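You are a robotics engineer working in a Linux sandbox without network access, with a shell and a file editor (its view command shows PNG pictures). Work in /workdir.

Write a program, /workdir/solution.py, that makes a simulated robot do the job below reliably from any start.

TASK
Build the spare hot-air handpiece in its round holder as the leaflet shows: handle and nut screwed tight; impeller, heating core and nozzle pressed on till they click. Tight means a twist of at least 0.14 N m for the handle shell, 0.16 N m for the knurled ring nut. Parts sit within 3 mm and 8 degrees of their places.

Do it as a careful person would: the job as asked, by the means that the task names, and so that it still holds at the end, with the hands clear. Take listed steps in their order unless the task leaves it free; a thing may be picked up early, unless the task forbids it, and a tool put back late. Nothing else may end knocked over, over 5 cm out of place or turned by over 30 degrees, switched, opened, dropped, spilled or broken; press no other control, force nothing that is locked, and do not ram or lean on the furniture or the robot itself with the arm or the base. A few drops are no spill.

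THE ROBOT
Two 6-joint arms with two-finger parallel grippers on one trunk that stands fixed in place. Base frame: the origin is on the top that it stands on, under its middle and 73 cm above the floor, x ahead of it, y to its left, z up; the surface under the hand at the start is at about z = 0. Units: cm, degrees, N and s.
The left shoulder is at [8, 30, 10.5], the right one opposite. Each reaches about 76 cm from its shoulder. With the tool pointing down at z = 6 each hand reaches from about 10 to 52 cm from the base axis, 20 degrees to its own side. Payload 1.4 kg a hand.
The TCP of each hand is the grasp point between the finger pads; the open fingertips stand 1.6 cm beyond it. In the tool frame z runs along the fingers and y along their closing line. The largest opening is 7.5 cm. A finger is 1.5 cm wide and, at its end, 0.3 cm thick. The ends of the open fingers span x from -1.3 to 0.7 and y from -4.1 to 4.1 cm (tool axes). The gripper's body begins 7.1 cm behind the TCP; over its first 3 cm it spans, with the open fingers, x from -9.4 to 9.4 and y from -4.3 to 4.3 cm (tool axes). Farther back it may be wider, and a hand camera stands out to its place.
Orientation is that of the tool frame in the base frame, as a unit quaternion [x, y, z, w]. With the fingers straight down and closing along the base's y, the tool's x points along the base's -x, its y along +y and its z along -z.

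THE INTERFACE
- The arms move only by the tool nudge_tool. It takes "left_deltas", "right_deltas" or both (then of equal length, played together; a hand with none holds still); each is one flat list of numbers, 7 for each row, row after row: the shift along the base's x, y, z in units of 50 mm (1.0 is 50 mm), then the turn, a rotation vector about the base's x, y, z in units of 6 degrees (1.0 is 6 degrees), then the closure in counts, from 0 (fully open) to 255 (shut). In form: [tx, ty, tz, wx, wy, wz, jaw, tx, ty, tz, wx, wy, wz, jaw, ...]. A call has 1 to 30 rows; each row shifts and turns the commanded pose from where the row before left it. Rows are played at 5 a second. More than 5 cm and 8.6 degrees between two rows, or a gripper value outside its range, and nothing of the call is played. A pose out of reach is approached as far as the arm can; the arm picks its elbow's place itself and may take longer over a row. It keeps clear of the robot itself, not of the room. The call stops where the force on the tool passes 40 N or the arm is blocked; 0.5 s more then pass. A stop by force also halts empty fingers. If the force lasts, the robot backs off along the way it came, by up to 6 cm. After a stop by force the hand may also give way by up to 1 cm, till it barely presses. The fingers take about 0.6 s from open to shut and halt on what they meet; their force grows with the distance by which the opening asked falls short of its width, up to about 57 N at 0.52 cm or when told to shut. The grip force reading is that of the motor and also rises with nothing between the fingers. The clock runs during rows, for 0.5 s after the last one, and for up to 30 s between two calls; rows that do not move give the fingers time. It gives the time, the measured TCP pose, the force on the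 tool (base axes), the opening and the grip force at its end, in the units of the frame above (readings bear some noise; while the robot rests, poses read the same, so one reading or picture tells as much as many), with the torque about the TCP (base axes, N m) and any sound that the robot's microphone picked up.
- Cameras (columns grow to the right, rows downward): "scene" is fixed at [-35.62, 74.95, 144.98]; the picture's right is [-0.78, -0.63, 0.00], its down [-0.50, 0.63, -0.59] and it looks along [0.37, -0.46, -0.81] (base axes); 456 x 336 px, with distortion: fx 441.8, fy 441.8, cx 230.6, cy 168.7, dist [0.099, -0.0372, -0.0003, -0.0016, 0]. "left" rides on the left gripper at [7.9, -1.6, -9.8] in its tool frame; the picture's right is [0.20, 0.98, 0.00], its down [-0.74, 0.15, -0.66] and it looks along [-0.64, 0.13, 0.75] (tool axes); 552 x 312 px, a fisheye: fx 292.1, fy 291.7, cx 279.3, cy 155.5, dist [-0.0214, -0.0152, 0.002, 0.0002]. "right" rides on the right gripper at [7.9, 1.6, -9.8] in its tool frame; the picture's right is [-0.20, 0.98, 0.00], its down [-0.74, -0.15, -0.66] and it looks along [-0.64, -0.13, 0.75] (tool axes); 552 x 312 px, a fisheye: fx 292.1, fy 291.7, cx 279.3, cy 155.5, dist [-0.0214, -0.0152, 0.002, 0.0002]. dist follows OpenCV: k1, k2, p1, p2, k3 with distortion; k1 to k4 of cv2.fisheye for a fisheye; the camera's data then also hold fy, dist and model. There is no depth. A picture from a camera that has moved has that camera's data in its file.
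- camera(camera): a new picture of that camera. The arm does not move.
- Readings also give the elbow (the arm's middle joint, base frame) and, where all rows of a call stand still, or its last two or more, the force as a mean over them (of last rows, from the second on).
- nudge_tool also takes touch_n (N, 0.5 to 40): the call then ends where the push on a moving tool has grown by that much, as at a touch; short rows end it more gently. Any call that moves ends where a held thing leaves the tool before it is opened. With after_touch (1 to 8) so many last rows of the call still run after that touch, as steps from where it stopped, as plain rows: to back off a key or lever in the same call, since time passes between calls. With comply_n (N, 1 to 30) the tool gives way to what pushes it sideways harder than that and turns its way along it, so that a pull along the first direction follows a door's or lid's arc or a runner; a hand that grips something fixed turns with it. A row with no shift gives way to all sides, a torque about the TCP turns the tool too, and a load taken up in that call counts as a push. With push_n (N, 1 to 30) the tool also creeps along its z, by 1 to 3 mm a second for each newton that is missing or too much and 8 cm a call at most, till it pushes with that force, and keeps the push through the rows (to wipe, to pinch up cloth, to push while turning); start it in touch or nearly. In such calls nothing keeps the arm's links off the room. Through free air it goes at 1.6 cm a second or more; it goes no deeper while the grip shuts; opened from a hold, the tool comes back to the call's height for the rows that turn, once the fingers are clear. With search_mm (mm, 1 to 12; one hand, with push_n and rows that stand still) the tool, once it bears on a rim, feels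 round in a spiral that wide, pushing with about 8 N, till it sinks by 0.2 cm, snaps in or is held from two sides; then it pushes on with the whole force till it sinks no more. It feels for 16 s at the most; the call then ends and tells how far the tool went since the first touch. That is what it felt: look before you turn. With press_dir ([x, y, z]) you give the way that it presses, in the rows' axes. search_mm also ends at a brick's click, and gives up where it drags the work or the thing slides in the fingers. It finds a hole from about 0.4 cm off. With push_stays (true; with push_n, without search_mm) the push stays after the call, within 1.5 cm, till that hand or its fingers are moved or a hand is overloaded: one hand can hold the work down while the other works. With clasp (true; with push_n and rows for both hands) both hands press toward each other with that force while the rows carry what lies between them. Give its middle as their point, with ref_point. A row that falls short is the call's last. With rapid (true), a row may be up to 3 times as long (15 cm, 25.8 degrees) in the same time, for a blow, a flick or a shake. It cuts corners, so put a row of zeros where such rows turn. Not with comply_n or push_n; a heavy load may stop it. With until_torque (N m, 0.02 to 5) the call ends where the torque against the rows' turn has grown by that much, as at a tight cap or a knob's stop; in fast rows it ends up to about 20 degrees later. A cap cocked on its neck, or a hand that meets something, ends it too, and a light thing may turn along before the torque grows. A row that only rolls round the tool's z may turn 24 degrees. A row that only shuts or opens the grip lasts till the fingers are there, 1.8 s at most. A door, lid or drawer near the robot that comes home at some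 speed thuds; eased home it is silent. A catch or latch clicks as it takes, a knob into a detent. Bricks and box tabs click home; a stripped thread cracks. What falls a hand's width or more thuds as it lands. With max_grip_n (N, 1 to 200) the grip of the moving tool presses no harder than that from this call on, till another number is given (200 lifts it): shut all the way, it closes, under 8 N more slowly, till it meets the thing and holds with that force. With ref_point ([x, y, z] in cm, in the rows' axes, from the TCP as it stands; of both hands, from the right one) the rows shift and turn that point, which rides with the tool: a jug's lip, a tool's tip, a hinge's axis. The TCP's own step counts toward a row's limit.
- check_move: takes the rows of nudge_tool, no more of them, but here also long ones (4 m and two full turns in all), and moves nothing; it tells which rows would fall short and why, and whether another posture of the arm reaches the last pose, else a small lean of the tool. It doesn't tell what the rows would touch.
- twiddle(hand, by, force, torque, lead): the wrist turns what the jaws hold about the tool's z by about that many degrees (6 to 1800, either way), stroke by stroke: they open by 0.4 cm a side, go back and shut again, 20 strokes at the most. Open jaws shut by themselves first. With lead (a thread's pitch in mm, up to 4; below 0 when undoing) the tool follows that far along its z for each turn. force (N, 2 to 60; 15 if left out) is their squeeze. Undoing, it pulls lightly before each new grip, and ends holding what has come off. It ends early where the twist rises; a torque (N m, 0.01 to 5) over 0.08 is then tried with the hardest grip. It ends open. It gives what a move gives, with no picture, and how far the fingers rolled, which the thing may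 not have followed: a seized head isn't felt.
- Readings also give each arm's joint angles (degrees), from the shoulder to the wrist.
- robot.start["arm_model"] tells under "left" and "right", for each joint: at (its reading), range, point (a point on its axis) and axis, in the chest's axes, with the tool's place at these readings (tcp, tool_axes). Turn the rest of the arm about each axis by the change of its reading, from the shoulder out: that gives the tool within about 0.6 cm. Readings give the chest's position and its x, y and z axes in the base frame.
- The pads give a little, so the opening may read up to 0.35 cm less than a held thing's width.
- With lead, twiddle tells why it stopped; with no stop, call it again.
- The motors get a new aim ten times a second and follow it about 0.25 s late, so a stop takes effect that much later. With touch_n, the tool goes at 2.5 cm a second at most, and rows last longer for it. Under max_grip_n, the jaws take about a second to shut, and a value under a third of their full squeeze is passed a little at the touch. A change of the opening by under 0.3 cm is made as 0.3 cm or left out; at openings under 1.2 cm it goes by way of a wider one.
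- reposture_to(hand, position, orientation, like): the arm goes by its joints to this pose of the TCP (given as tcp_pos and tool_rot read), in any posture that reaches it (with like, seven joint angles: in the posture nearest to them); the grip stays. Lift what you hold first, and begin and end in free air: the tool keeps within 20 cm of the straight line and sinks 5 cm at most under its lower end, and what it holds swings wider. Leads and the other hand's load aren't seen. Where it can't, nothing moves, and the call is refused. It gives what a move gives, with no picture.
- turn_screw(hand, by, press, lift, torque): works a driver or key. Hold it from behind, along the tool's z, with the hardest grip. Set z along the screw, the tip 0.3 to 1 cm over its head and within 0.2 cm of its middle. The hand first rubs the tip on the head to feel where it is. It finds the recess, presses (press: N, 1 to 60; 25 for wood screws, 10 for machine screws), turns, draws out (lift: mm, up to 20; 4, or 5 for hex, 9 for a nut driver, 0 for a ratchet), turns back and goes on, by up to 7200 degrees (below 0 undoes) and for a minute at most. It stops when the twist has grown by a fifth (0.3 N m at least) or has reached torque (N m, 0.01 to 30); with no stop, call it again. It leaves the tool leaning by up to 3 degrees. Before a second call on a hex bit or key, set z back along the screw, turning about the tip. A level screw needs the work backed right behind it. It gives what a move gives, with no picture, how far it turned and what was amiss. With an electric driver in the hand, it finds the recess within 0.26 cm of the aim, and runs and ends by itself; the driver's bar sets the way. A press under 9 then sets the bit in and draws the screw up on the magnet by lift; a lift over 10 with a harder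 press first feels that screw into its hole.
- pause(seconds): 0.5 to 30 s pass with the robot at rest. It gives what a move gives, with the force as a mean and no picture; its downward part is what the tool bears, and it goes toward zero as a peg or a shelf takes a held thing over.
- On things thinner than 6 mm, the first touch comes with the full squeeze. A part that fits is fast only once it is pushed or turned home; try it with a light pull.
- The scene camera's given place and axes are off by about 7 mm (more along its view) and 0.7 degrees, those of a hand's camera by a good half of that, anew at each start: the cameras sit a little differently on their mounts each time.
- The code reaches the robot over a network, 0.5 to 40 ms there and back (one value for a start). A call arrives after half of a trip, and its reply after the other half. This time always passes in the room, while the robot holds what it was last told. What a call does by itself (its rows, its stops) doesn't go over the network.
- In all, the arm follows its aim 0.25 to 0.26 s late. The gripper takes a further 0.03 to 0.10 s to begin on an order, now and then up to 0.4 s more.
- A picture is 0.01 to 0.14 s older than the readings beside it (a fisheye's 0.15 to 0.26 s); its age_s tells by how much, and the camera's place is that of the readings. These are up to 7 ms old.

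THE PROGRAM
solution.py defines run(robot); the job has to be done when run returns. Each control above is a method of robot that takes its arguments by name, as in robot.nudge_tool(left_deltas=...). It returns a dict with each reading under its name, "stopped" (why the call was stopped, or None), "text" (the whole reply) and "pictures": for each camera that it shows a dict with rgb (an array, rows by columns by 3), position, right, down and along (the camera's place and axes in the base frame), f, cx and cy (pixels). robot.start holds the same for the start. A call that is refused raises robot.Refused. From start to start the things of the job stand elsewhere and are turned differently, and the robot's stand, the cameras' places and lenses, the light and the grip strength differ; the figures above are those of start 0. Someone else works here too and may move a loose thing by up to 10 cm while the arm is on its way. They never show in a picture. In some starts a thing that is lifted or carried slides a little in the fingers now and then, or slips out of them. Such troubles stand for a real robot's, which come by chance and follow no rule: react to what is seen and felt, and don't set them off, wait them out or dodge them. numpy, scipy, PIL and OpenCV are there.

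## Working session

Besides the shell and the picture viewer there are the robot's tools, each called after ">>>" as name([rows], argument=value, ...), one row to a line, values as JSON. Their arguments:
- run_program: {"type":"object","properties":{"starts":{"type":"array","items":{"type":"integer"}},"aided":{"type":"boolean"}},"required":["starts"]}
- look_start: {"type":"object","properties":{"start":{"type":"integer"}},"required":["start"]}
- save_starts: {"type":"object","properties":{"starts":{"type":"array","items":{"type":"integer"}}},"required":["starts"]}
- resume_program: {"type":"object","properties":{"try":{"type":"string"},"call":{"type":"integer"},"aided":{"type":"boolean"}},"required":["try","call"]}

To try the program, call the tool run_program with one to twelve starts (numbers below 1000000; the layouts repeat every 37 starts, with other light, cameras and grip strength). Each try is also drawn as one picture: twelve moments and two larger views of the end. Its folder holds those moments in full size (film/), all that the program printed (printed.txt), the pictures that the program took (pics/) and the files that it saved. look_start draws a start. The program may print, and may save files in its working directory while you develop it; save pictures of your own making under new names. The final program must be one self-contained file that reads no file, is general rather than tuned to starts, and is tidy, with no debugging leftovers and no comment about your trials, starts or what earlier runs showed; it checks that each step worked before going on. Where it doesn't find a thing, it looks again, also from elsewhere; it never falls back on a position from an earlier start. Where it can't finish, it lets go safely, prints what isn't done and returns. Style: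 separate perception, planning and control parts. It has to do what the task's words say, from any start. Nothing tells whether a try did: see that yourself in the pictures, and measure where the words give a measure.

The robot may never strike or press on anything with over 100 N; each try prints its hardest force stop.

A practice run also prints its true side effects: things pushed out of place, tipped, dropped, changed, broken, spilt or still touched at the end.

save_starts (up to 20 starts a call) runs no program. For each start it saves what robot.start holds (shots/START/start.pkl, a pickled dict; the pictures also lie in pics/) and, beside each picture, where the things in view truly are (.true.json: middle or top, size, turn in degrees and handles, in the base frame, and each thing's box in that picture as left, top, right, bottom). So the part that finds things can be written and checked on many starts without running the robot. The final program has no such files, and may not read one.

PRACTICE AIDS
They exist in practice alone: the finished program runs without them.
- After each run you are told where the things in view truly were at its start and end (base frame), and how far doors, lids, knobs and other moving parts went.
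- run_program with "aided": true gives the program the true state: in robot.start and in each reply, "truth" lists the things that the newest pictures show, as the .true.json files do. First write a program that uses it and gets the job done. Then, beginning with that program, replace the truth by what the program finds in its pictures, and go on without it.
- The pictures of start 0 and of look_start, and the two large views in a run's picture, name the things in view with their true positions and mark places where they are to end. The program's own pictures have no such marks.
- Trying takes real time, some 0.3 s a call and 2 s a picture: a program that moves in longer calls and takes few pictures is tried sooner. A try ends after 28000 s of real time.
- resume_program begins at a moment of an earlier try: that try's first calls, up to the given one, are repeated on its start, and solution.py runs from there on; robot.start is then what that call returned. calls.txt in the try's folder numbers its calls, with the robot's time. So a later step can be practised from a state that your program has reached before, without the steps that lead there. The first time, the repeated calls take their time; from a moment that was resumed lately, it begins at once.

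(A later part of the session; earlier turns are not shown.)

```bash
cd /workdir/runs; cut -c1-230 031_start1/log.txt | grep -v "^   " | head -42
```

```text
74 t=91 w=359 survey holder [32.31  4.31 -0.01] missing [] furniture 7
74 t=91 w=364 PLAN drum cost 2.7 left early 0.6 skew 0 from [22. -5.  2.] tool [-0.01 -0.17 -0.98] -> [ 0.17 -0.04 -0.98] to [32.  4.  1.]
78 t=132 w=371 take drum z 0.02 tilt 0.1/0 err [-4.9 -0.3  0.2] yaw 1 moved [ 0.5 -1.3  0.   0.   0.   0.1] worth 0.44
91 t=145 w=374 gripped 5.29 5.28 [ 0.4 -1.4  2.6 -0.3 -0.1 -0.1]
92 t=148 w=375 SETBACK the drum slipped out of the left hand @ ['put_on', 'take', 'slide', 'trace', 'play']
101 t=164 w=385 found drum z 0.03 tilt 0.0/0 err [-6.5  1.9  0.3] yaw 0 [23.16 -5.86  2.03]
101 t=164 w=387 PLAN drum cost 2.7 left early 0.6 skew 0 from [23. -6.  2.] tool [ 0.01 -0.17 -0.98] -> [ 0.17 -0.04 -0.98] to [32.  4.  1.]
105 t=174 w=391 take drum z 0.03 tilt 0.1/0 err [-5.   0.6  0.3] yaw 0 moved [ 1.4 -1.3  0.   0.   0.   0.1] worth 0.46
118 t=187 w=395 gripped 5.29 5.28 [ 0.1  0.4  1.   0.  -0.   0. ]
123 t=196 w=402 slid [ 1.2 -0.  -1.9  0.3  0.6 -0.2]
123 t=196 w=402 measure drum z 4.40 tilt 0.8/0 err [-6.2  3.3 -0. ] yaw 1 | rel [2.6 3.1] sup [0.46 0.6  0.54 0.59] play [0.2 0.3]
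129 t=200 w=406 slid [-0.  -0.   0.1  0.2  0.2  0.1]
129 t=200 w=406 measure drum z 3.18 tilt 0.3/1 err [-6.4  2.8 -0.2] yaw 1 | rel [-0.5 -0.6] sup [0.43 0.57 0.52 0.58] play [0.1 0.3]
142 t=212 w=411    down 1.21 [-0.08 -0.05] 1.89 [-0.2  1.1 -0.5]
147 t=215 w=414 HEIGHT drum z 0.78 tilt 0.5/0 err [-6.6  3.2 -0.2] yaw 0 | rel [-0.3  0.1] sup [0.44 0.6  0.65 0.59] play [0.1 0.1] exp 0.80 worth 0.48
147 t=215 w=414 done drum
147 t=215 w=419 PLAN motor cost 4.2 left early 0.3 skew 0 from [19. 19.  3.] tool [-0.  0. -1.] -> [-0. -0. -1.] to [32.  4.  1.]
151 t=225 w=422 take motor z 0.03 tilt 0.0/0 err [-8.7  2.5  0.3] moved [-0.1  0.6  0.  -0.  -0.   0. ] worth 0.55
160 t=235 w=425 gripped 2.28 2.40 [ 0.2 -0.1  1.4 -0.3 -0.  -0.1]
162 t=240 w=428 SETBACK there is no free way for the right arm @ ['put_on', 'bring', 'watch', 'travel']
165 t=245 w=432 slid [-0.7  0.2 -0.2 -0.2 -1.1 -0. ]
169 t=251 w=436 PLAN motor cost 4.2 left early 0.3 skew 0 from [33. 18.  3.] tool [ 0. -0. -1.] -> [-0. -0. -1.] to [32.  4.  1.]
172 t=253 w=437 take motor z 0.00 tilt 0.0/0 err [-8.6  3.5  0. ] moved [-0.3 -0.9  0.   0.   0.   0. ] worth 0.52
178 t=261 w=440 gripped 2.28 2.40 [ 0.1 -0.1 -2.   0.3  0.4  0.3]
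180 t=266 w=443 SETBACK there is no free way for the right arm @ ['put_on', 'bring', 'watch', 'travel']
183 t=272 w=446 slid [-0.5  0.1 -0.  -0.1 -1.1 -0. ]
187 t=277 w=449 PLAN motor cost 4.6 left early 0.3 skew 0 from [33. 18.  3.] tool [ 0. -0. -1.] -> [-0. -0. -1.] to [32.  4.  1.]
190 t=280 w=450 take motor z 0.00 tilt 0.0/0 err [-8.5  4.3  0. ] moved [-0.1 -0.2  0.  -0.  -0.  -0. ] worth 0.56
202 t=293 w=454 gripped 2.29 2.40 [-0.2  0.5  0.5 -0.   0.2 -0.2]
204 t=297 w=456 SETBACK there is no free way for the right arm @ ['put_on', 'bring', 'watch', 'travel']
207 t=302 w=460 slid [-0.6  0.2 -0.3 -0.1 -1.3 -0. ]
211 t=307 w=462 PLAN motor cost 4.4 left early 0.3 skew 0 from [33. 18.  3.] tool [ 0. -0. -1.] -> [-0. -0. -1.] to [32.  4.  1.]
214 t=310 w=464 take motor z 0.00 tilt 0.0/0 err [-8.5  4.5  0. ] moved [-0.7 -0.4  0.   0.  -0.  -0. ] worth 0.51
219 t=317 w=466 gripped 2.29 2.40 [-0.3  0.2 -3.   0.1  0.1 -0. ]
221 t=322 w=468 SETBACK there is no free way for the right arm @ ['put_on', 'bring', 'watch', 'travel']
224 t=327 w=471 slid [-0.8  0.1 -0.5 -0.1 -0.8 -0. ]
228 t=333 w=473 PLAN motor cost 4.3 left early 0.3 skew 0 from [33. 18.  3.] tool [ 0. -0. -1.] -> [-0. -0. -1.] to [32.  4.  1.]
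231 t=336 w=475 take motor z -0.00 tilt 0.0/0 err [-9.2  3.2 -0. ] moved [-1.3 -0.8 -0.   0.  -0.  -0. ] worth 0.59
238 t=344 w=478 gripped 2.26 2.40 [ 0.3 -0.9 -0.4 -0.2 -0.1 -0.1]
240 t=349 w=481 SETBACK there is no free way for the right arm @ ['put_on', 'bring', 'watch', 'travel']
243 t=354 w=485 slid [-1.   0.1  1.4 -0.2 -1.3 -0. ]
248 t=360 w=490 PLAN motor cost 4.4 left early 0.3 skew 0 from [33. 18.  3.] tool [ 0. -0. -1.] -> [-0. -0. -1.] to [32.  4.  1.]
```

```bash
cd /workdir/runs; for k in 3 12; do echo == $k; cut -c1-230 031_start$k/log.txt | grep -v "^    " | sed -n '/done drum/,/SETBACK/p'; done
```

```text
== 3
114 t=168 w=398 done drum
114 t=168 w=401 PLAN motor cost 4.0 left early 0.6 skew 0 from [30. 24.  3.] tool [-0.  0. -1.] -> [ 0. -0. -1.] to [32. 15.  1.]
118 t=176 w=404 take motor z 0.00 tilt 0.0/0 err [-16.3   7.8   0. ] moved [-0.9  0.6 -0.  -0.  -0.   0. ] worth 0.56
123 t=183 w=406 gripped 2.29 2.40 [ 0.3  0.3 -1.3 -0.1  0.   0.2]
128 t=190 w=411 slid [ 0.7  0.  -0.8 -0.1  1.6  0. ]
128 t=190 w=411 measure motor z 6.18 tilt 1.2/0 err [-12.3   7.6  -0.2] | rel [ 0.6 -1.5] sup [0.59 0.52 0.62 0.57] play [0.2 0.7]
138 t=197 w=416 slid [-0.8  0.1  0.4 -0.1 -2.   0. ]
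138 t=197 w=416 measure motor z 2.62 tilt 1.8/1 err [-12.8   8.2  -0.8] | rel [-1.   0.5] sup [0.57 0.45 0.66 0.57] play [0.4 0.2]
142 t=201 w=419    down 1.74 [ 0.44 -0.31] 0.90 [-1.1  1.  -1.7]
147 t=205 w=422 HEIGHT motor z 0.84 tilt 0.7/14 err [-8.6  6.4 -5.6] | rel [0. 0.] sup [0.18 0.49 0.22 0.57] play [0.3 0.1] exp 1.20 worth 0.15
154 t=220 w=430 HEIGHT motor z 1.41 tilt 0.2/14 err [-8.3  6.4  0.1] | rel [-0.   0.1] sup [0.18 0.5  0.14 0.53 0.17 0.48] play [0.4 0.3 0.3] exp 1.20 worth 0.06
154 t=220 w=430 SETBACK the motor is not on the stack @ ['finish', 'height_on_stack']
== 12
117 t=173 w=399 done drum
117 t=173 w=403 PLAN motor cost 4.6 left early 0.6 skew 0 from [16. 19.  3.] tool [ 0.17 -0.04 -0.98] -> [ 0.12 -0.12 -0.98] to [33.  4.  1.]
121 t=186 w=406 take motor z 0.02 tilt 0.1/0 err [ 1.7 -0.5  0.2] moved [ 0.7  0.3  0.   0.  -0.  -0. ] worth 0.34
126 t=193 w=408 gripped 2.29 2.40 [ 0.3 -0.2 -0.2 -0.  -0.1  0.1]
131 t=201 w=414 slid [-1.3  0.4 -0.5 -0.5 -0.3  0.1]
131 t=201 w=414 measure motor z 6.04 tilt 1.0/1 err [2.9 0.7 0.4] | rel [1.2 2.8] sup [0.55 0.39 0.69 0.6 ] play [0.2 0.3]
145 t=211 w=420 slid [-0.4  0.3  0.6 -0.3 -0.3  0.1]
145 t=211 w=420 measure motor z 2.74 tilt 0.6/0 err [ 2.6  0.4 -0.6] | rel [-1.  -0.6] sup [0.49 0.4  0.6  0.56] play [0.1 0.1]
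155 t=219 w=424    down 1.67 [ 0.09 -0.06] 0.86 [ 0.9 -0.7 -0.7]
160 t=223 w=426 HEIGHT motor z 0.85 tilt 0.9/12 err [ 5.3 -1.5 -5.5] | rel [-0.1 -0.5] sup [0.31 0.45 0.17 0.57] play [0.1 0.1] exp 1.20 worth 0.23
167 t=239 w=434 HEIGHT motor z 1.35 tilt 0.4/12 err [ 5.3 -2.4 -0.5] | rel [-0.2 -0.1] sup [0.14 0.44 0.09 0.44 0.12 0.45] play [0.2 0.  0.3] exp 1.20 worth 0.02
167 t=239 w=435 SETBACK the motor is not on the stack @ ['finish', 'height_on_stack']
```

```bash
cd /workdir/runs; ls 031_start3/ | grep -E "v01[345]"; python - <<'E'
import cv2,glob,numpy as np
fs=sorted(glob.glob('031_start3/v0138*'))+sorted(glob.glob('031_start3/v0147*'))+sorted(glob.glob('031_start12/v0160*'))
cv2.imwrite('../view/a.png',np.vstack([cv2.imread(f) for f in fs]))
E
grep -n "drum\|motor" ../src/a_geometry.py; for k in 0 10 14 6 7 16 4; do grep -E "PLAN motor|HEIGHT motor" 031_start$k/log.txt | cut -c1-150; done
```

```text
v0138_meas_motor.jpg
v0147_HEIG_motor.jpg
v0154_HEIG_motor.jpg
111:    """One arm as its motors see it: a base turn, three parallel pitch joints, a sideways tilt and a roll."""
379:    """The two sides of the drum's cable stub, as seen from above."""
386:    "drum": [(0, 0), (2.64, 0), (2.64, 3.15), (2.44, 3.15), (2.44, 3.88), (2.36, 4.0), (2.24, 4.0), (2.2, 0.4),
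388:    "motor": [(0, 0), (1.19, 0), (1.19, 3.96), (0.42, 4.0), (0.2, 4.05), (0.19, 5.2), (0, 5.2)],
404:          "drum": (Block(make_pose((3.6, 0, STUB_HEIGHT)), (1.05, STUB_RADIUS, STUB_RADIUS)), stub_marks())}
134 t=176 w=405 PLAN motor cost 4.5 right early 0.6 skew 0 from [30.  1.  3.] tool [ 0.12  0.12 -0.98] -> [ 0.12  0.12 -0.98] to [33. -6.  1.]
184 t=226 w=430 HEIGHT motor z 1.15 tilt 0.3/0 err [-2.2  2.  -0.5] | rel [-0.2 -0.1] sup [0.61 0.55 0.58 0.49] play [0.4 0.1] exp 1.20 worth 0.49
112 t=169 w=404 PLAN motor cost 4.4 right early 0.3 skew 0 from [18. -1.  3.] tool [ 0.09  0.15 -0.98] -> [ 0.12  0.12 -0.98] to [33. -6.  1.]
145 t=207 w=424 HEIGHT motor z 1.15 tilt 0.4/0 err [ 3.8 -1.1 -0.5] | rel [0.1 0.1] sup [0.48 0.46 0.57 0.48] play [0.3 0.1] exp 1.20 worth 0.44
125 t=171 w=403 PLAN motor cost 4.7 right early 0.3 skew 0 from [23. 16.  3.] tool [ 0.09  0.33 -0.94] -> [ 0.24  0.24 -0.94] to [33. -6.  1.]
168 t=219 w=427 HEIGHT motor z 1.20 tilt 0.1/0 err [-1.2  4.3 -0. ] | rel [-0.1 -0.2] sup [0.51 0.53 0.6  0.5 ] play [0.3 0.1] exp 1.20 worth 0.46
108 t=163 w=405 PLAN motor cost 4.5 left early 0.6 skew 0 from [42. 24.  3.] tool [ 0.17 -0.   -0.98] -> [ 0.12 -0.12 -0.98] to [33.  4.  1.]
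152 t=208 w=428 HEIGHT motor z 1.18 tilt 0.8/0 err [ 4.7 -3.8 -0.2] | rel [-0.1 -0.1] sup [0.54 0.47 0.57 0.53] play [0.1 0.2] exp 1.20 worth 0.45
118 t=173 w=398 PLAN motor cost 3.8 left early 0.3 skew 0 from [14. 50.  3.] tool [ 0. -0. -1.] -> [-0. -0. -1.] to [32. 24.  1.]
161 t=225 w=424 HEIGHT motor z 1.17 tilt 0.3/0 err [-11.4   2.9  -0.3] | rel [ 0.1 -0.1] sup [0.67 0.59 0.57 0.63] play [0.3 0.2] exp 1.20 worth 0.56
108 t=160 w=403 PLAN motor cost 3.8 right early 0.3 skew 0 from [ 31. -26.   3.] tool [-0. -0. -1.] -> [-0.  0. -1.] to [ 27. -12.   1.]
151 t=207 w=427 HEIGHT motor z 1.10 tilt 0.2/0 err [-11.1  -4.7  -1. ] | rel [-0.1  0. ] sup [0.46 0.49 0.66 0.55] play [0.4 0.3] exp 1.20 worth 0.53
518 t=523 w=615 PLAN motor cost 3.6 left early 0.3 skew 0 from [27. 48.  3.] tool [-0. -0. -1.] -> [ 0. -0. -1.] to [32. 34.  1.]
555 t=567 w=640 HEIGHT motor z 1.20 tilt 1.0/0 err [-5.2 -1.4  0. ] | rel [ 0.  -0.3] sup [0.59 0.47 0.64 0.6 ] play [0.2 0.5] exp 1.20 worth 0.54
```

View /workdir/view/a.png

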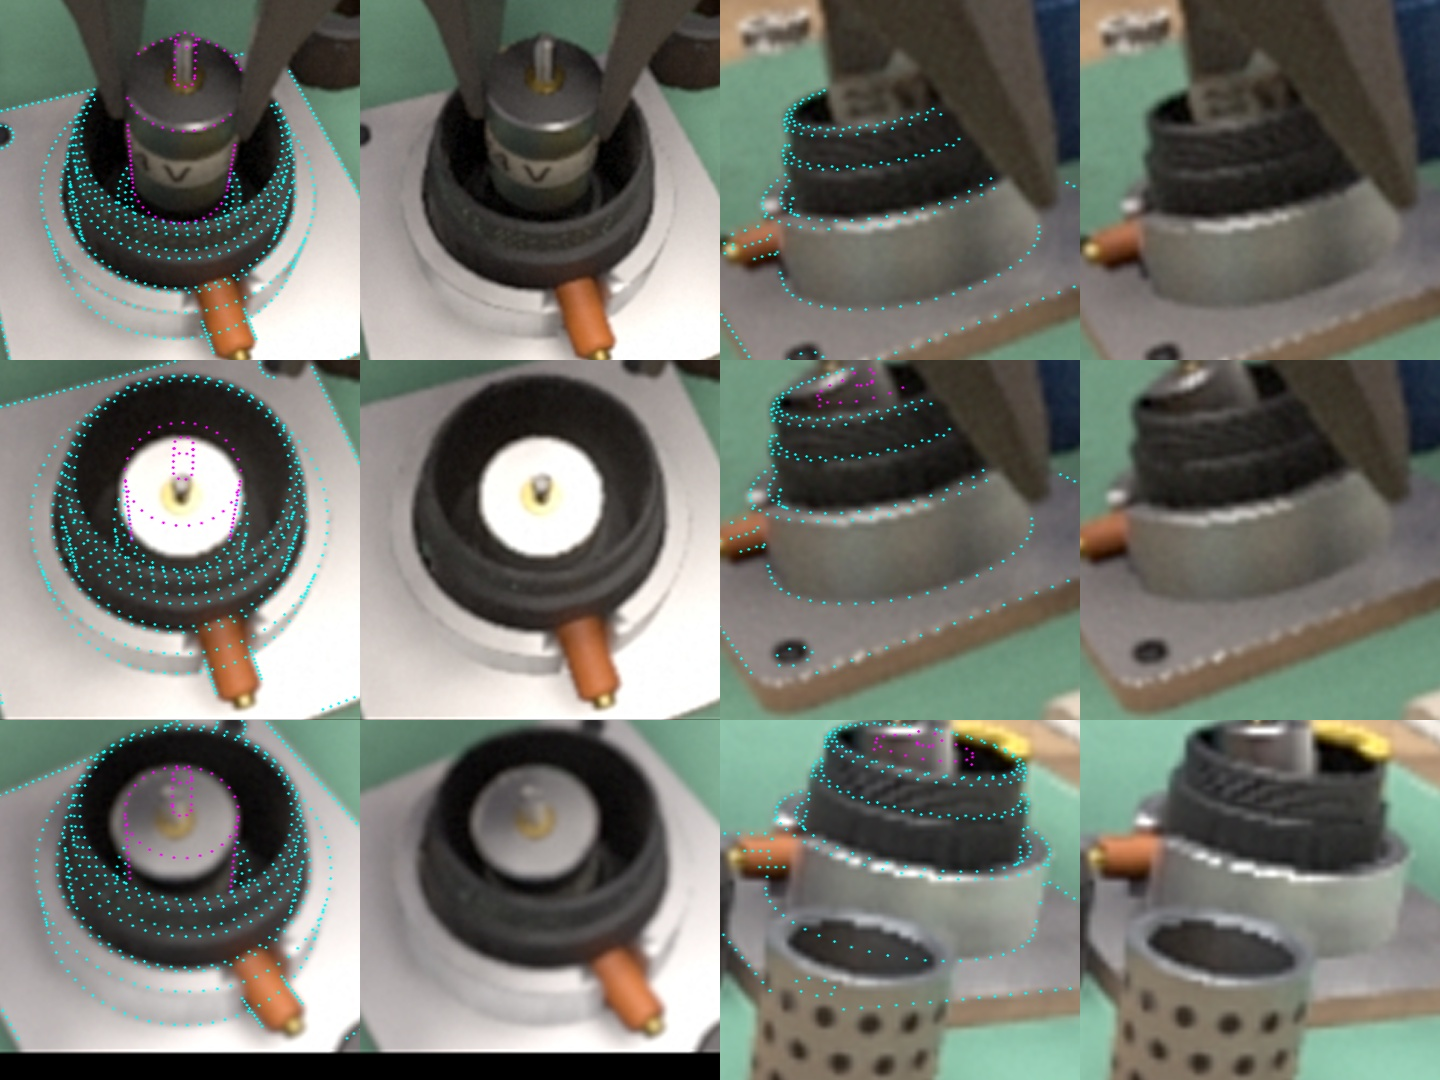

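```bash
cd /workdir/runs; cut -c1-200 031_start4/log.txt | grep -v "^    " | sed -n '1,/done drum/p' | awk 'NR<16 || /SETBACK|HEIGHT|done|STOP|TRUTH|PLAN/' | head -50
```

```text
74 t=91 w=344 survey holder [32.45 33.92 -0.  ] missing [] furniture 7
74 t=91 w=351 PLAN drum cost 2.3 left early 0.6 skew 0 from [14. 52.  2.] tool [ 0.  0. -1.] -> [ 0. -0. -1.] to [32. 34.  1.]
78 t=131 w=359 take drum z 0.00 tilt 0.0/0 err [-5.3  0.8  0. ] yaw 0 moved [-0.4 -0.1  0.  -0.   0.   0.5] worth 0.44
86 t=140 w=363 gripped 5.30 5.28 [0.3 0.6 0.3 0.3 0.  0.1]
91 t=151 w=373 slid [ 0.5  0.  -1.9  0.1  0.5  0.2]
91 t=151 w=373 measure drum z 4.16 tilt 0.4/1 err [-5.1 -1.   0.6] yaw -4 | rel [-0.4  1.6] sup [0.39 0.68 0.51 0.51] play [0.2 0.6]
97 t=154 w=378 slid [-1.1 -0.2  2.6 -0.1 -0.9  1.2]
97 t=154 w=378 measure drum z 2.87 tilt 1.0/1 err [-4.5 -1.1 -2.3] yaw -6 | rel [-1.3  0.6] sup [0.35 0.7  0.36 0.47] play [0.2 0.4]
104 t=162 w=381    down 1.66 [-1.76 -0.49] 7.51 [ 1.5 -0.3  4.8]
108 t=164 w=384 slid [ 2.5 -0.1 -3.7  0.2  3.  -0.1]
108 t=164 w=384 measure drum z 2.20 tilt 2.8/2 err [-6.  -0.7  1. ] yaw -5 | rel [ 1.5 -0.1] sup [0.42 0.72 0.39 0.44] play [0.4 0.4]
118 t=172 w=387    down 1.71 [-2.43 -0.73] 6.61 [ 0.9 -0.1 12.1]
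123 t=175 w=391 slid [ 2.8 -0.7  0.1  1.   8.3  1.8]
123 t=175 w=391 measure drum z 1.68 tilt 8.2/8 err [-5.9 -1.6 -0.4] yaw -9 | rel [1.2 0.3] sup [0.38 0.65 0.47 0.46] play [0.6 0.4]
133 t=184 w=395    down 1.71 [-2.47 -0.28] 5.87 [ 0.4  0.4 11.8]
268 t=290 w=467 HEIGHT drum z 0.91 tilt 1.3/8 err [-7.1  0.1 -8.9] yaw -13 | rel [ 0.3 -0.1] sup [0.32 0.62 0.29 0.51] play [0.2 0.5] exp 0.80 worth 0.28
275 t=308 w=476 HEIGHT drum z 1.64 tilt 0.8/8 err [-6.7  0.1 -1.6] yaw -12 | rel [-0.3  0.1] sup [0.26 0.68 0.41 0.8  0.31 0.77] play [0.3 0.5 0.3] exp 0.80 worth 0.30
   [call 423 t=430] {} STOP | stopped in row 4 (left hand): the force on the tool passed its limit at 47 N (the readings are from after the stop); the commanded pose is now the measured one
   [call 432 t=438] {} STOP | stopped in row 3 (left hand): the force on the tool passed its limit at 44 N (the readings are from after the stop); the commanded pose is now the measured one
   [call 460 t=459] {} STOP | stopped in row 1 (left hand): the arm was blocked (hand on something outside); the commanded pose is now the measured one
460 t=459 w=576 SETBACK the drum does not slide home @ ['finish', 'slide_on', 'lower']
475 t=479 w=588 PLAN drum cost 2.5 left early 0.6 skew 0 from [34. 57.  2.] tool [-0.  0. -1.] -> [ 0. -0. -1.] to [32. 34.  1.]
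518 t=523 w=614 HEIGHT drum z 0.82 tilt 0.4/0 err [-5.7 -0.9  0.2] yaw -0 | rel [0.2 0.2] sup [0.5  0.55 0.58 0.51] play [0.2 0.3] exp 0.80 worth 0.47
518 t=523 w=614 done drum
```

```bash
cd /workdir/runs; cut -c1-220 031_start4/log.txt | grep -v "^    \|stroke" | sed -n '/done trim/,/SETBACK the mica does/p' | head -40
```

```text
841 t=982 w=853 done trim
841 t=982 w=854 PLAN core cost 11.4 left early 0.0 skew 0 from [24. 28.  1.] tool [ 0.16  0.17 -0.97] -> [ 0.95  0.25 -0.17] to [32. 34. 16.]
845 t=992 w=860 take core z 1.05 tilt 93.1/94 err [-6.   1.2 -0.2] moved [ 0.3  1.4 -0.3 -0.3  0.3 -0. ] worth 0.77
851 t=999 w=862 SETBACK the left hand's fingers met something @ ['put_on', 'take', 'close_in']
859 t=1017 w=873 found core z 1.08 tilt 93.5/94 err [-7.5 -0.  -0.1] [23.85 27.9   0.89]
859 t=1017 w=877 PLAN core cost 11.6 left early 0.0 skew 0 from [24. 28.  1.] tool [ 0.16  0.17 -0.97] -> [ 0.95  0.25 -0.17] to [32. 34. 16.]
863 t=1028 w=880 take core z 1.06 tilt 93.2/94 err [-6.3  0.8 -0.2] moved [ 1.6  0.5 -0.2 -0.2  0.2 -0.8] worth 0.63
874 t=1039 w=885 gripped 1.29 1.40 [-4.   4.1  1.6  1.   0.7 -0.5]
879 t=1052 w=895 slid [ 0.5 -0.  -2.5 -0.  -0.2  0.1]
879 t=1052 w=895 measure core z 18.09 tilt 2.1/2 err [-6.8  0.6 -1.2] | rel [-2.5 13.8] sup [0.61 0.36 0.43 0.51] play [0.3 0.4]
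891 t=1060 w=900 slid [-0.4  0.3  1.1 -0.1  0.5  0.4]
891 t=1060 w=900 measure core z 17.70 tilt 0.6/1 err [-5.3 -2.  -0. ] | rel [-1.7  2.3] sup [0.65 0.61 0.33 0.53] play [0.3 0.3]
904 t=1072 w=907    down 15.79 [-1.12  0.59] 1.25 [-1.5 -0.6  1.4]
909 t=1075 w=910 HEIGHT core z 16.15 tilt 0.2/0 err [-5.8 -1.  -0.5] | rel [0.3 0.4] sup [0.71 0.34 0.58 0.56] play [0.3 0.3] exp 16.20 worth 0.63
909 t=1075 w=911 PRESS 4.01 left [ 0.33  0.09 -0.94]
913 t=1085 w=914 take core z 16.24 tilt 0.2/0 err [-6.9 -0.5  0.4] moved [0. 0. 0. 0. 0. 0.] worth 0.00
919 t=1092 w=918    press [-0.1 -0.3 -0.3  0.   0.  -0.1] 2.86 [0.  0.1 4.4]
920 t=1094 w=919    press [-0.4 -0.4 -1.1  0.1  0.1  0.1] 5.48 [ 0.2 -0.5  4.9]
921 t=1095 w=920    press [-0.2 -0.6 -1.3  0.1  0.1 -0.1] 8.34 [0.5 0.1 8.3]
922 t=1096 w=921    press [-1.  -0.7 -1.7 -0.   0.1  0. ] 11.17 [-0.5 -0.2 11.6]
923 t=1098 w=921    press [-0.8 -0.5 -2.   0.   0.3 -0.1] 14.03 [-0.8 -0.8 14.8]
   [call 924 t=1099] {}  | heard: snap
924 t=1099 w=922    press [-1.1  0.1 -3.1 -0.2  0.6 -0.2] 16.57 [-0.5 -1.6 17. ]
927 t=1103 w=924 done core
927 t=1103 w=925 PLAN mica cost 10.6 left early 0.0 skew 0 from [15. 21.  2.] tool [-0.32  0.56 -0.77] -> [ 0.55 -0.33 -0.77] to [32. 34. 17.]
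930 t=1108 w=927 take mica z -0.00 tilt 0.1/0 err [-6.4  2.9 -0. ] moved [-0.1  2.   0.   0.   0.  -0. ] worth 0.64
937 t=1117 w=930 gripped 1.98 2.00 [ 1.1 -1.3  1.5 -0.9 -0.4  0.2]
943 t=1132 w=939 slid [ 5.   0.8 -0.8 -0.8  3.4 -0.6]
943 t=1132 w=939 measure mica z 24.16 tilt 3.8/2 err [-4.7 -2.2  1.5] | rel [-8.9  0.1] sup [0.64 0.67 0.84 0.64] play [0.1 0.5]
951 t=1137 w=944 slid [ 2.   0.5 -1.  -0.6  1.2 -0.4]
951 t=1137 w=944 measure mica z 23.11 tilt 1.3/4 err [-5.3 -2.2  4.1] | rel [-0.6  1.3] sup [0.58 0.37 0.64 0.67] play [0.2 0.5]
962 t=1147 w=951    down 22.65 [-1.94  0.04] 3.41 [-0.9  1.3  6.8]
971 t=1152 w=956 slid [ 0.6  0.5 -0.5 -0.4  0.3 -0.3]
971 t=1152 w=956 measure mica z 23.24 tilt 0.5/5 err [-5.4 -2.5  4.4] | rel [ 0.1 -1.1] sup [0.65 0.49 0.66 0.61] play [0.3 0.4]
975 t=1157 w=959    down 22.82 [-2.23  0.92] 3.23 [-0.8  1.4  2.8]
980 t=1159 w=962 slid [ 0.5  0.1  0.5 -0.1  0.9 -0.1]
980 t=1159 w=962 measure mica z 23.34 tilt 1.0/5 err [-4.9 -2.9  4.4] | rel [-0.8  1.3] sup [0.63 0.4  0.67 0.57] play [0.3 0.3]
987 t=1166 w=966    down 22.83 [-2.44  1.86] 3.08 [-0.8 -0.5  3.3]
993 t=1169 w=969 slid [ 0.2  0.3  0.3 -0.3  0.5 -0.2]
993 t=1169 w=969 measure mica z 23.33 tilt 0.6/6 err [-4.4 -3.6  4.3] | rel [-1.2 -0.2] sup [0.65 0.41 0.65 0.63] play [0.4 0.4]
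```

```bash
cd /workdir/runs; python - <<'E'
import cv2,glob,numpy as np
fs=sorted(glob.glob('031_start4/v0943*'))+sorted(glob.glob('031_start4/v0951*'))+sorted(glob.glob('031_start4/v0993*'))
cv2.imwrite('../view/a.png',np.vstack([cv2.imread(f) for f in fs]))
E
cut -c1-170 031_start4/log.txt | grep -v "^    \|slid" | sed -n '/^993 /,/SETBACK the mica is not/p' | head -40
```

```text
993 t=1169 w=969 measure mica z 23.33 tilt 0.6/6 err [-4.4 -3.6  4.3] | rel [-1.2 -0.2] sup [0.65 0.41 0.65 0.63] play [0.4 0.4]
1004 t=1178 w=975    down 22.85 [-2.68  1.62] 2.99 [-0.2  0.8  3.6]
1009 t=1181 w=978 measure mica z 23.34 tilt 0.5/7 err [-4.6 -3.8  4.4] | rel [ 0.4 -0.8] sup [0.67 0.42 0.69 0.67] play [0.3 0.4]
1020 t=1190 w=984    down 22.89 [-1.73  0.47] 3.19 [-0.7  0.   3.4]
1027 t=1194 w=987 measure mica z 23.40 tilt 0.3/7 err [-4.8 -3.4  4. ] | rel [ 1.  -0.2] sup [0.65 0.46 0.61 0.66] play [0.2 0.3]
1037 t=1203 w=993    down 22.85 [-1.97  0.73] 2.86 [-1.9  0.1  4.4]
1044 t=1207 w=997 measure mica z 23.34 tilt 0.3/7 err [-4.  -3.3  4.4] | rel [-0.5 -0.4] sup [0.68 0.42 0.64 0.61] play [0.1 0.3]
1048 t=1211 w=999    down 22.88 [-1.93  0.79] 2.88 [-0.7 -0.5  4. ]
1053 t=1214 w=1003 measure mica z 23.38 tilt 0.8/7 err [-4.6 -3.9  4.8] | rel [0.8 1.4] sup [0.66 0.33 0.66 0.65] play [0.2 0.3]
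1060 t=1220 w=1006    down 22.92 [-2.04  0.55] 3.27 [-0.3  0.7  4.4]
1065 t=1222 w=1010 measure mica z 23.35 tilt 1.4/8 err [-3.9 -3.4  4.5] | rel [-0.3 -0.4] sup [0.68 0.38 0.66 0.61] play [0.3 0.3]
1073 t=1230 w=1014    down 22.91 [-2.02  0.81] 3.19 [-1.1 -0.6  2.4]
1077 t=1231 w=1017 measure mica z 23.34 tilt 1.6/8 err [-5.1 -3.1  3.4] | rel [-0.6 -1.3] sup [0.65 0.3  0.63 0.6 ] play [0.2 0.3]
1085 t=1238 w=1021    down 22.87 [-2.06  0.82] 3.17 [-1.2 -0.1  3. ]
1091 t=1242 w=1025 measure mica z 23.39 tilt 1.3/7 err [-4.3 -3.2  3.9] | rel [ 1.2 -1.6] sup [0.67 0.32 0.62 0.59] play [0.1 0.3]
1105 t=1255 w=1032    down 21.10 [-1.72  0.66] 5.12 [-0.7 -0.1  4.8]
1113 t=1260 w=1038 measure mica z 21.44 tilt 1.6/5 err [-5.9 -2.3  2.4] | rel [0.6 1.6] sup [0.69 0.39 0.58 0.52] play [0.2 0.3]
1125 t=1271 w=1048    down 20.42 [-0.43  1.18] 5.34 [-1.  -0.9  5.6]
1137 t=1286 TRUTH-MOVED guard [23.3, 35.4, 1.6] -> [18.9, 38.5, 1.6] tilt 0 0 last seen call 1136
1145 t=1300 TRUTH-MOVED mica [17.9, 13.5, 2.7] -> [17.8, 12.9, 2.5] tilt 15 0 last seen call 1144
1146 t=1302 w=1073 PLAN mica cost 1.6 left early 0.0 skew 0 from [17. 13.  3.] tool [-0.   -0.64 -0.77] -> [ 0.62  0.16 -0.77] to [32. 34. 17.]
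1149 t=1307 w=1075 take mica z -0.00 tilt 0.0/0 err [-6.2  0.1 -0. ] moved [-2.6  1.4 -0.   0.  -0.  -0. ] worth 0.73
1154 t=1314 w=1078 gripped 2.00 2.00 [-0.   0.4 -0.6  0.1  0.1  0.4]
1159 t=1325 w=1084 measure mica z 24.31 tilt 2.3/2 err [-6.4  0.4  2.1] | rel [-9.3  2.7] sup [0.72 0.26 0.92 0.06] play [0.1 0.1]
1167 t=1330 w=1088 measure mica z 22.67 tilt 0.5/0 err [-5.8 -0.7 -0.3] | rel [-0.6  2.8] sup [0.74 0.4  0.37 0.06] play [0.2 0.1]
1179 t=1342 w=1093    down 16.64 [ 0.02 -0.11] 0.45 [-0.4 -0.3  1.9]
   [call 1181 t=1344] {}  | heard: thud
1184 t=1346 w=1096 HEIGHT mica z 18.75 tilt 0.4/0 err [ -5.3   0.4 179.5] | rel [-0.   0.2] sup [0.2  0.15 0.08 0.13] play [0.4 0.1] exp 17.05 worth 0.04
1191 t=1363 w=1103 HEIGHT mica z 16.86 tilt 0.5/0 err [ -5.4  -0.3 160.6] | rel [-0.1  0. ] sup [0.17 0.11 0.04 0.04 0.04 0.04] play [0.1 0.4 0.3] exp 17.05 worth -0.06
1191 t=1363 w=1104 SETBACK the mica is not on the stack @ ['finish', 'height_on_stack']
```

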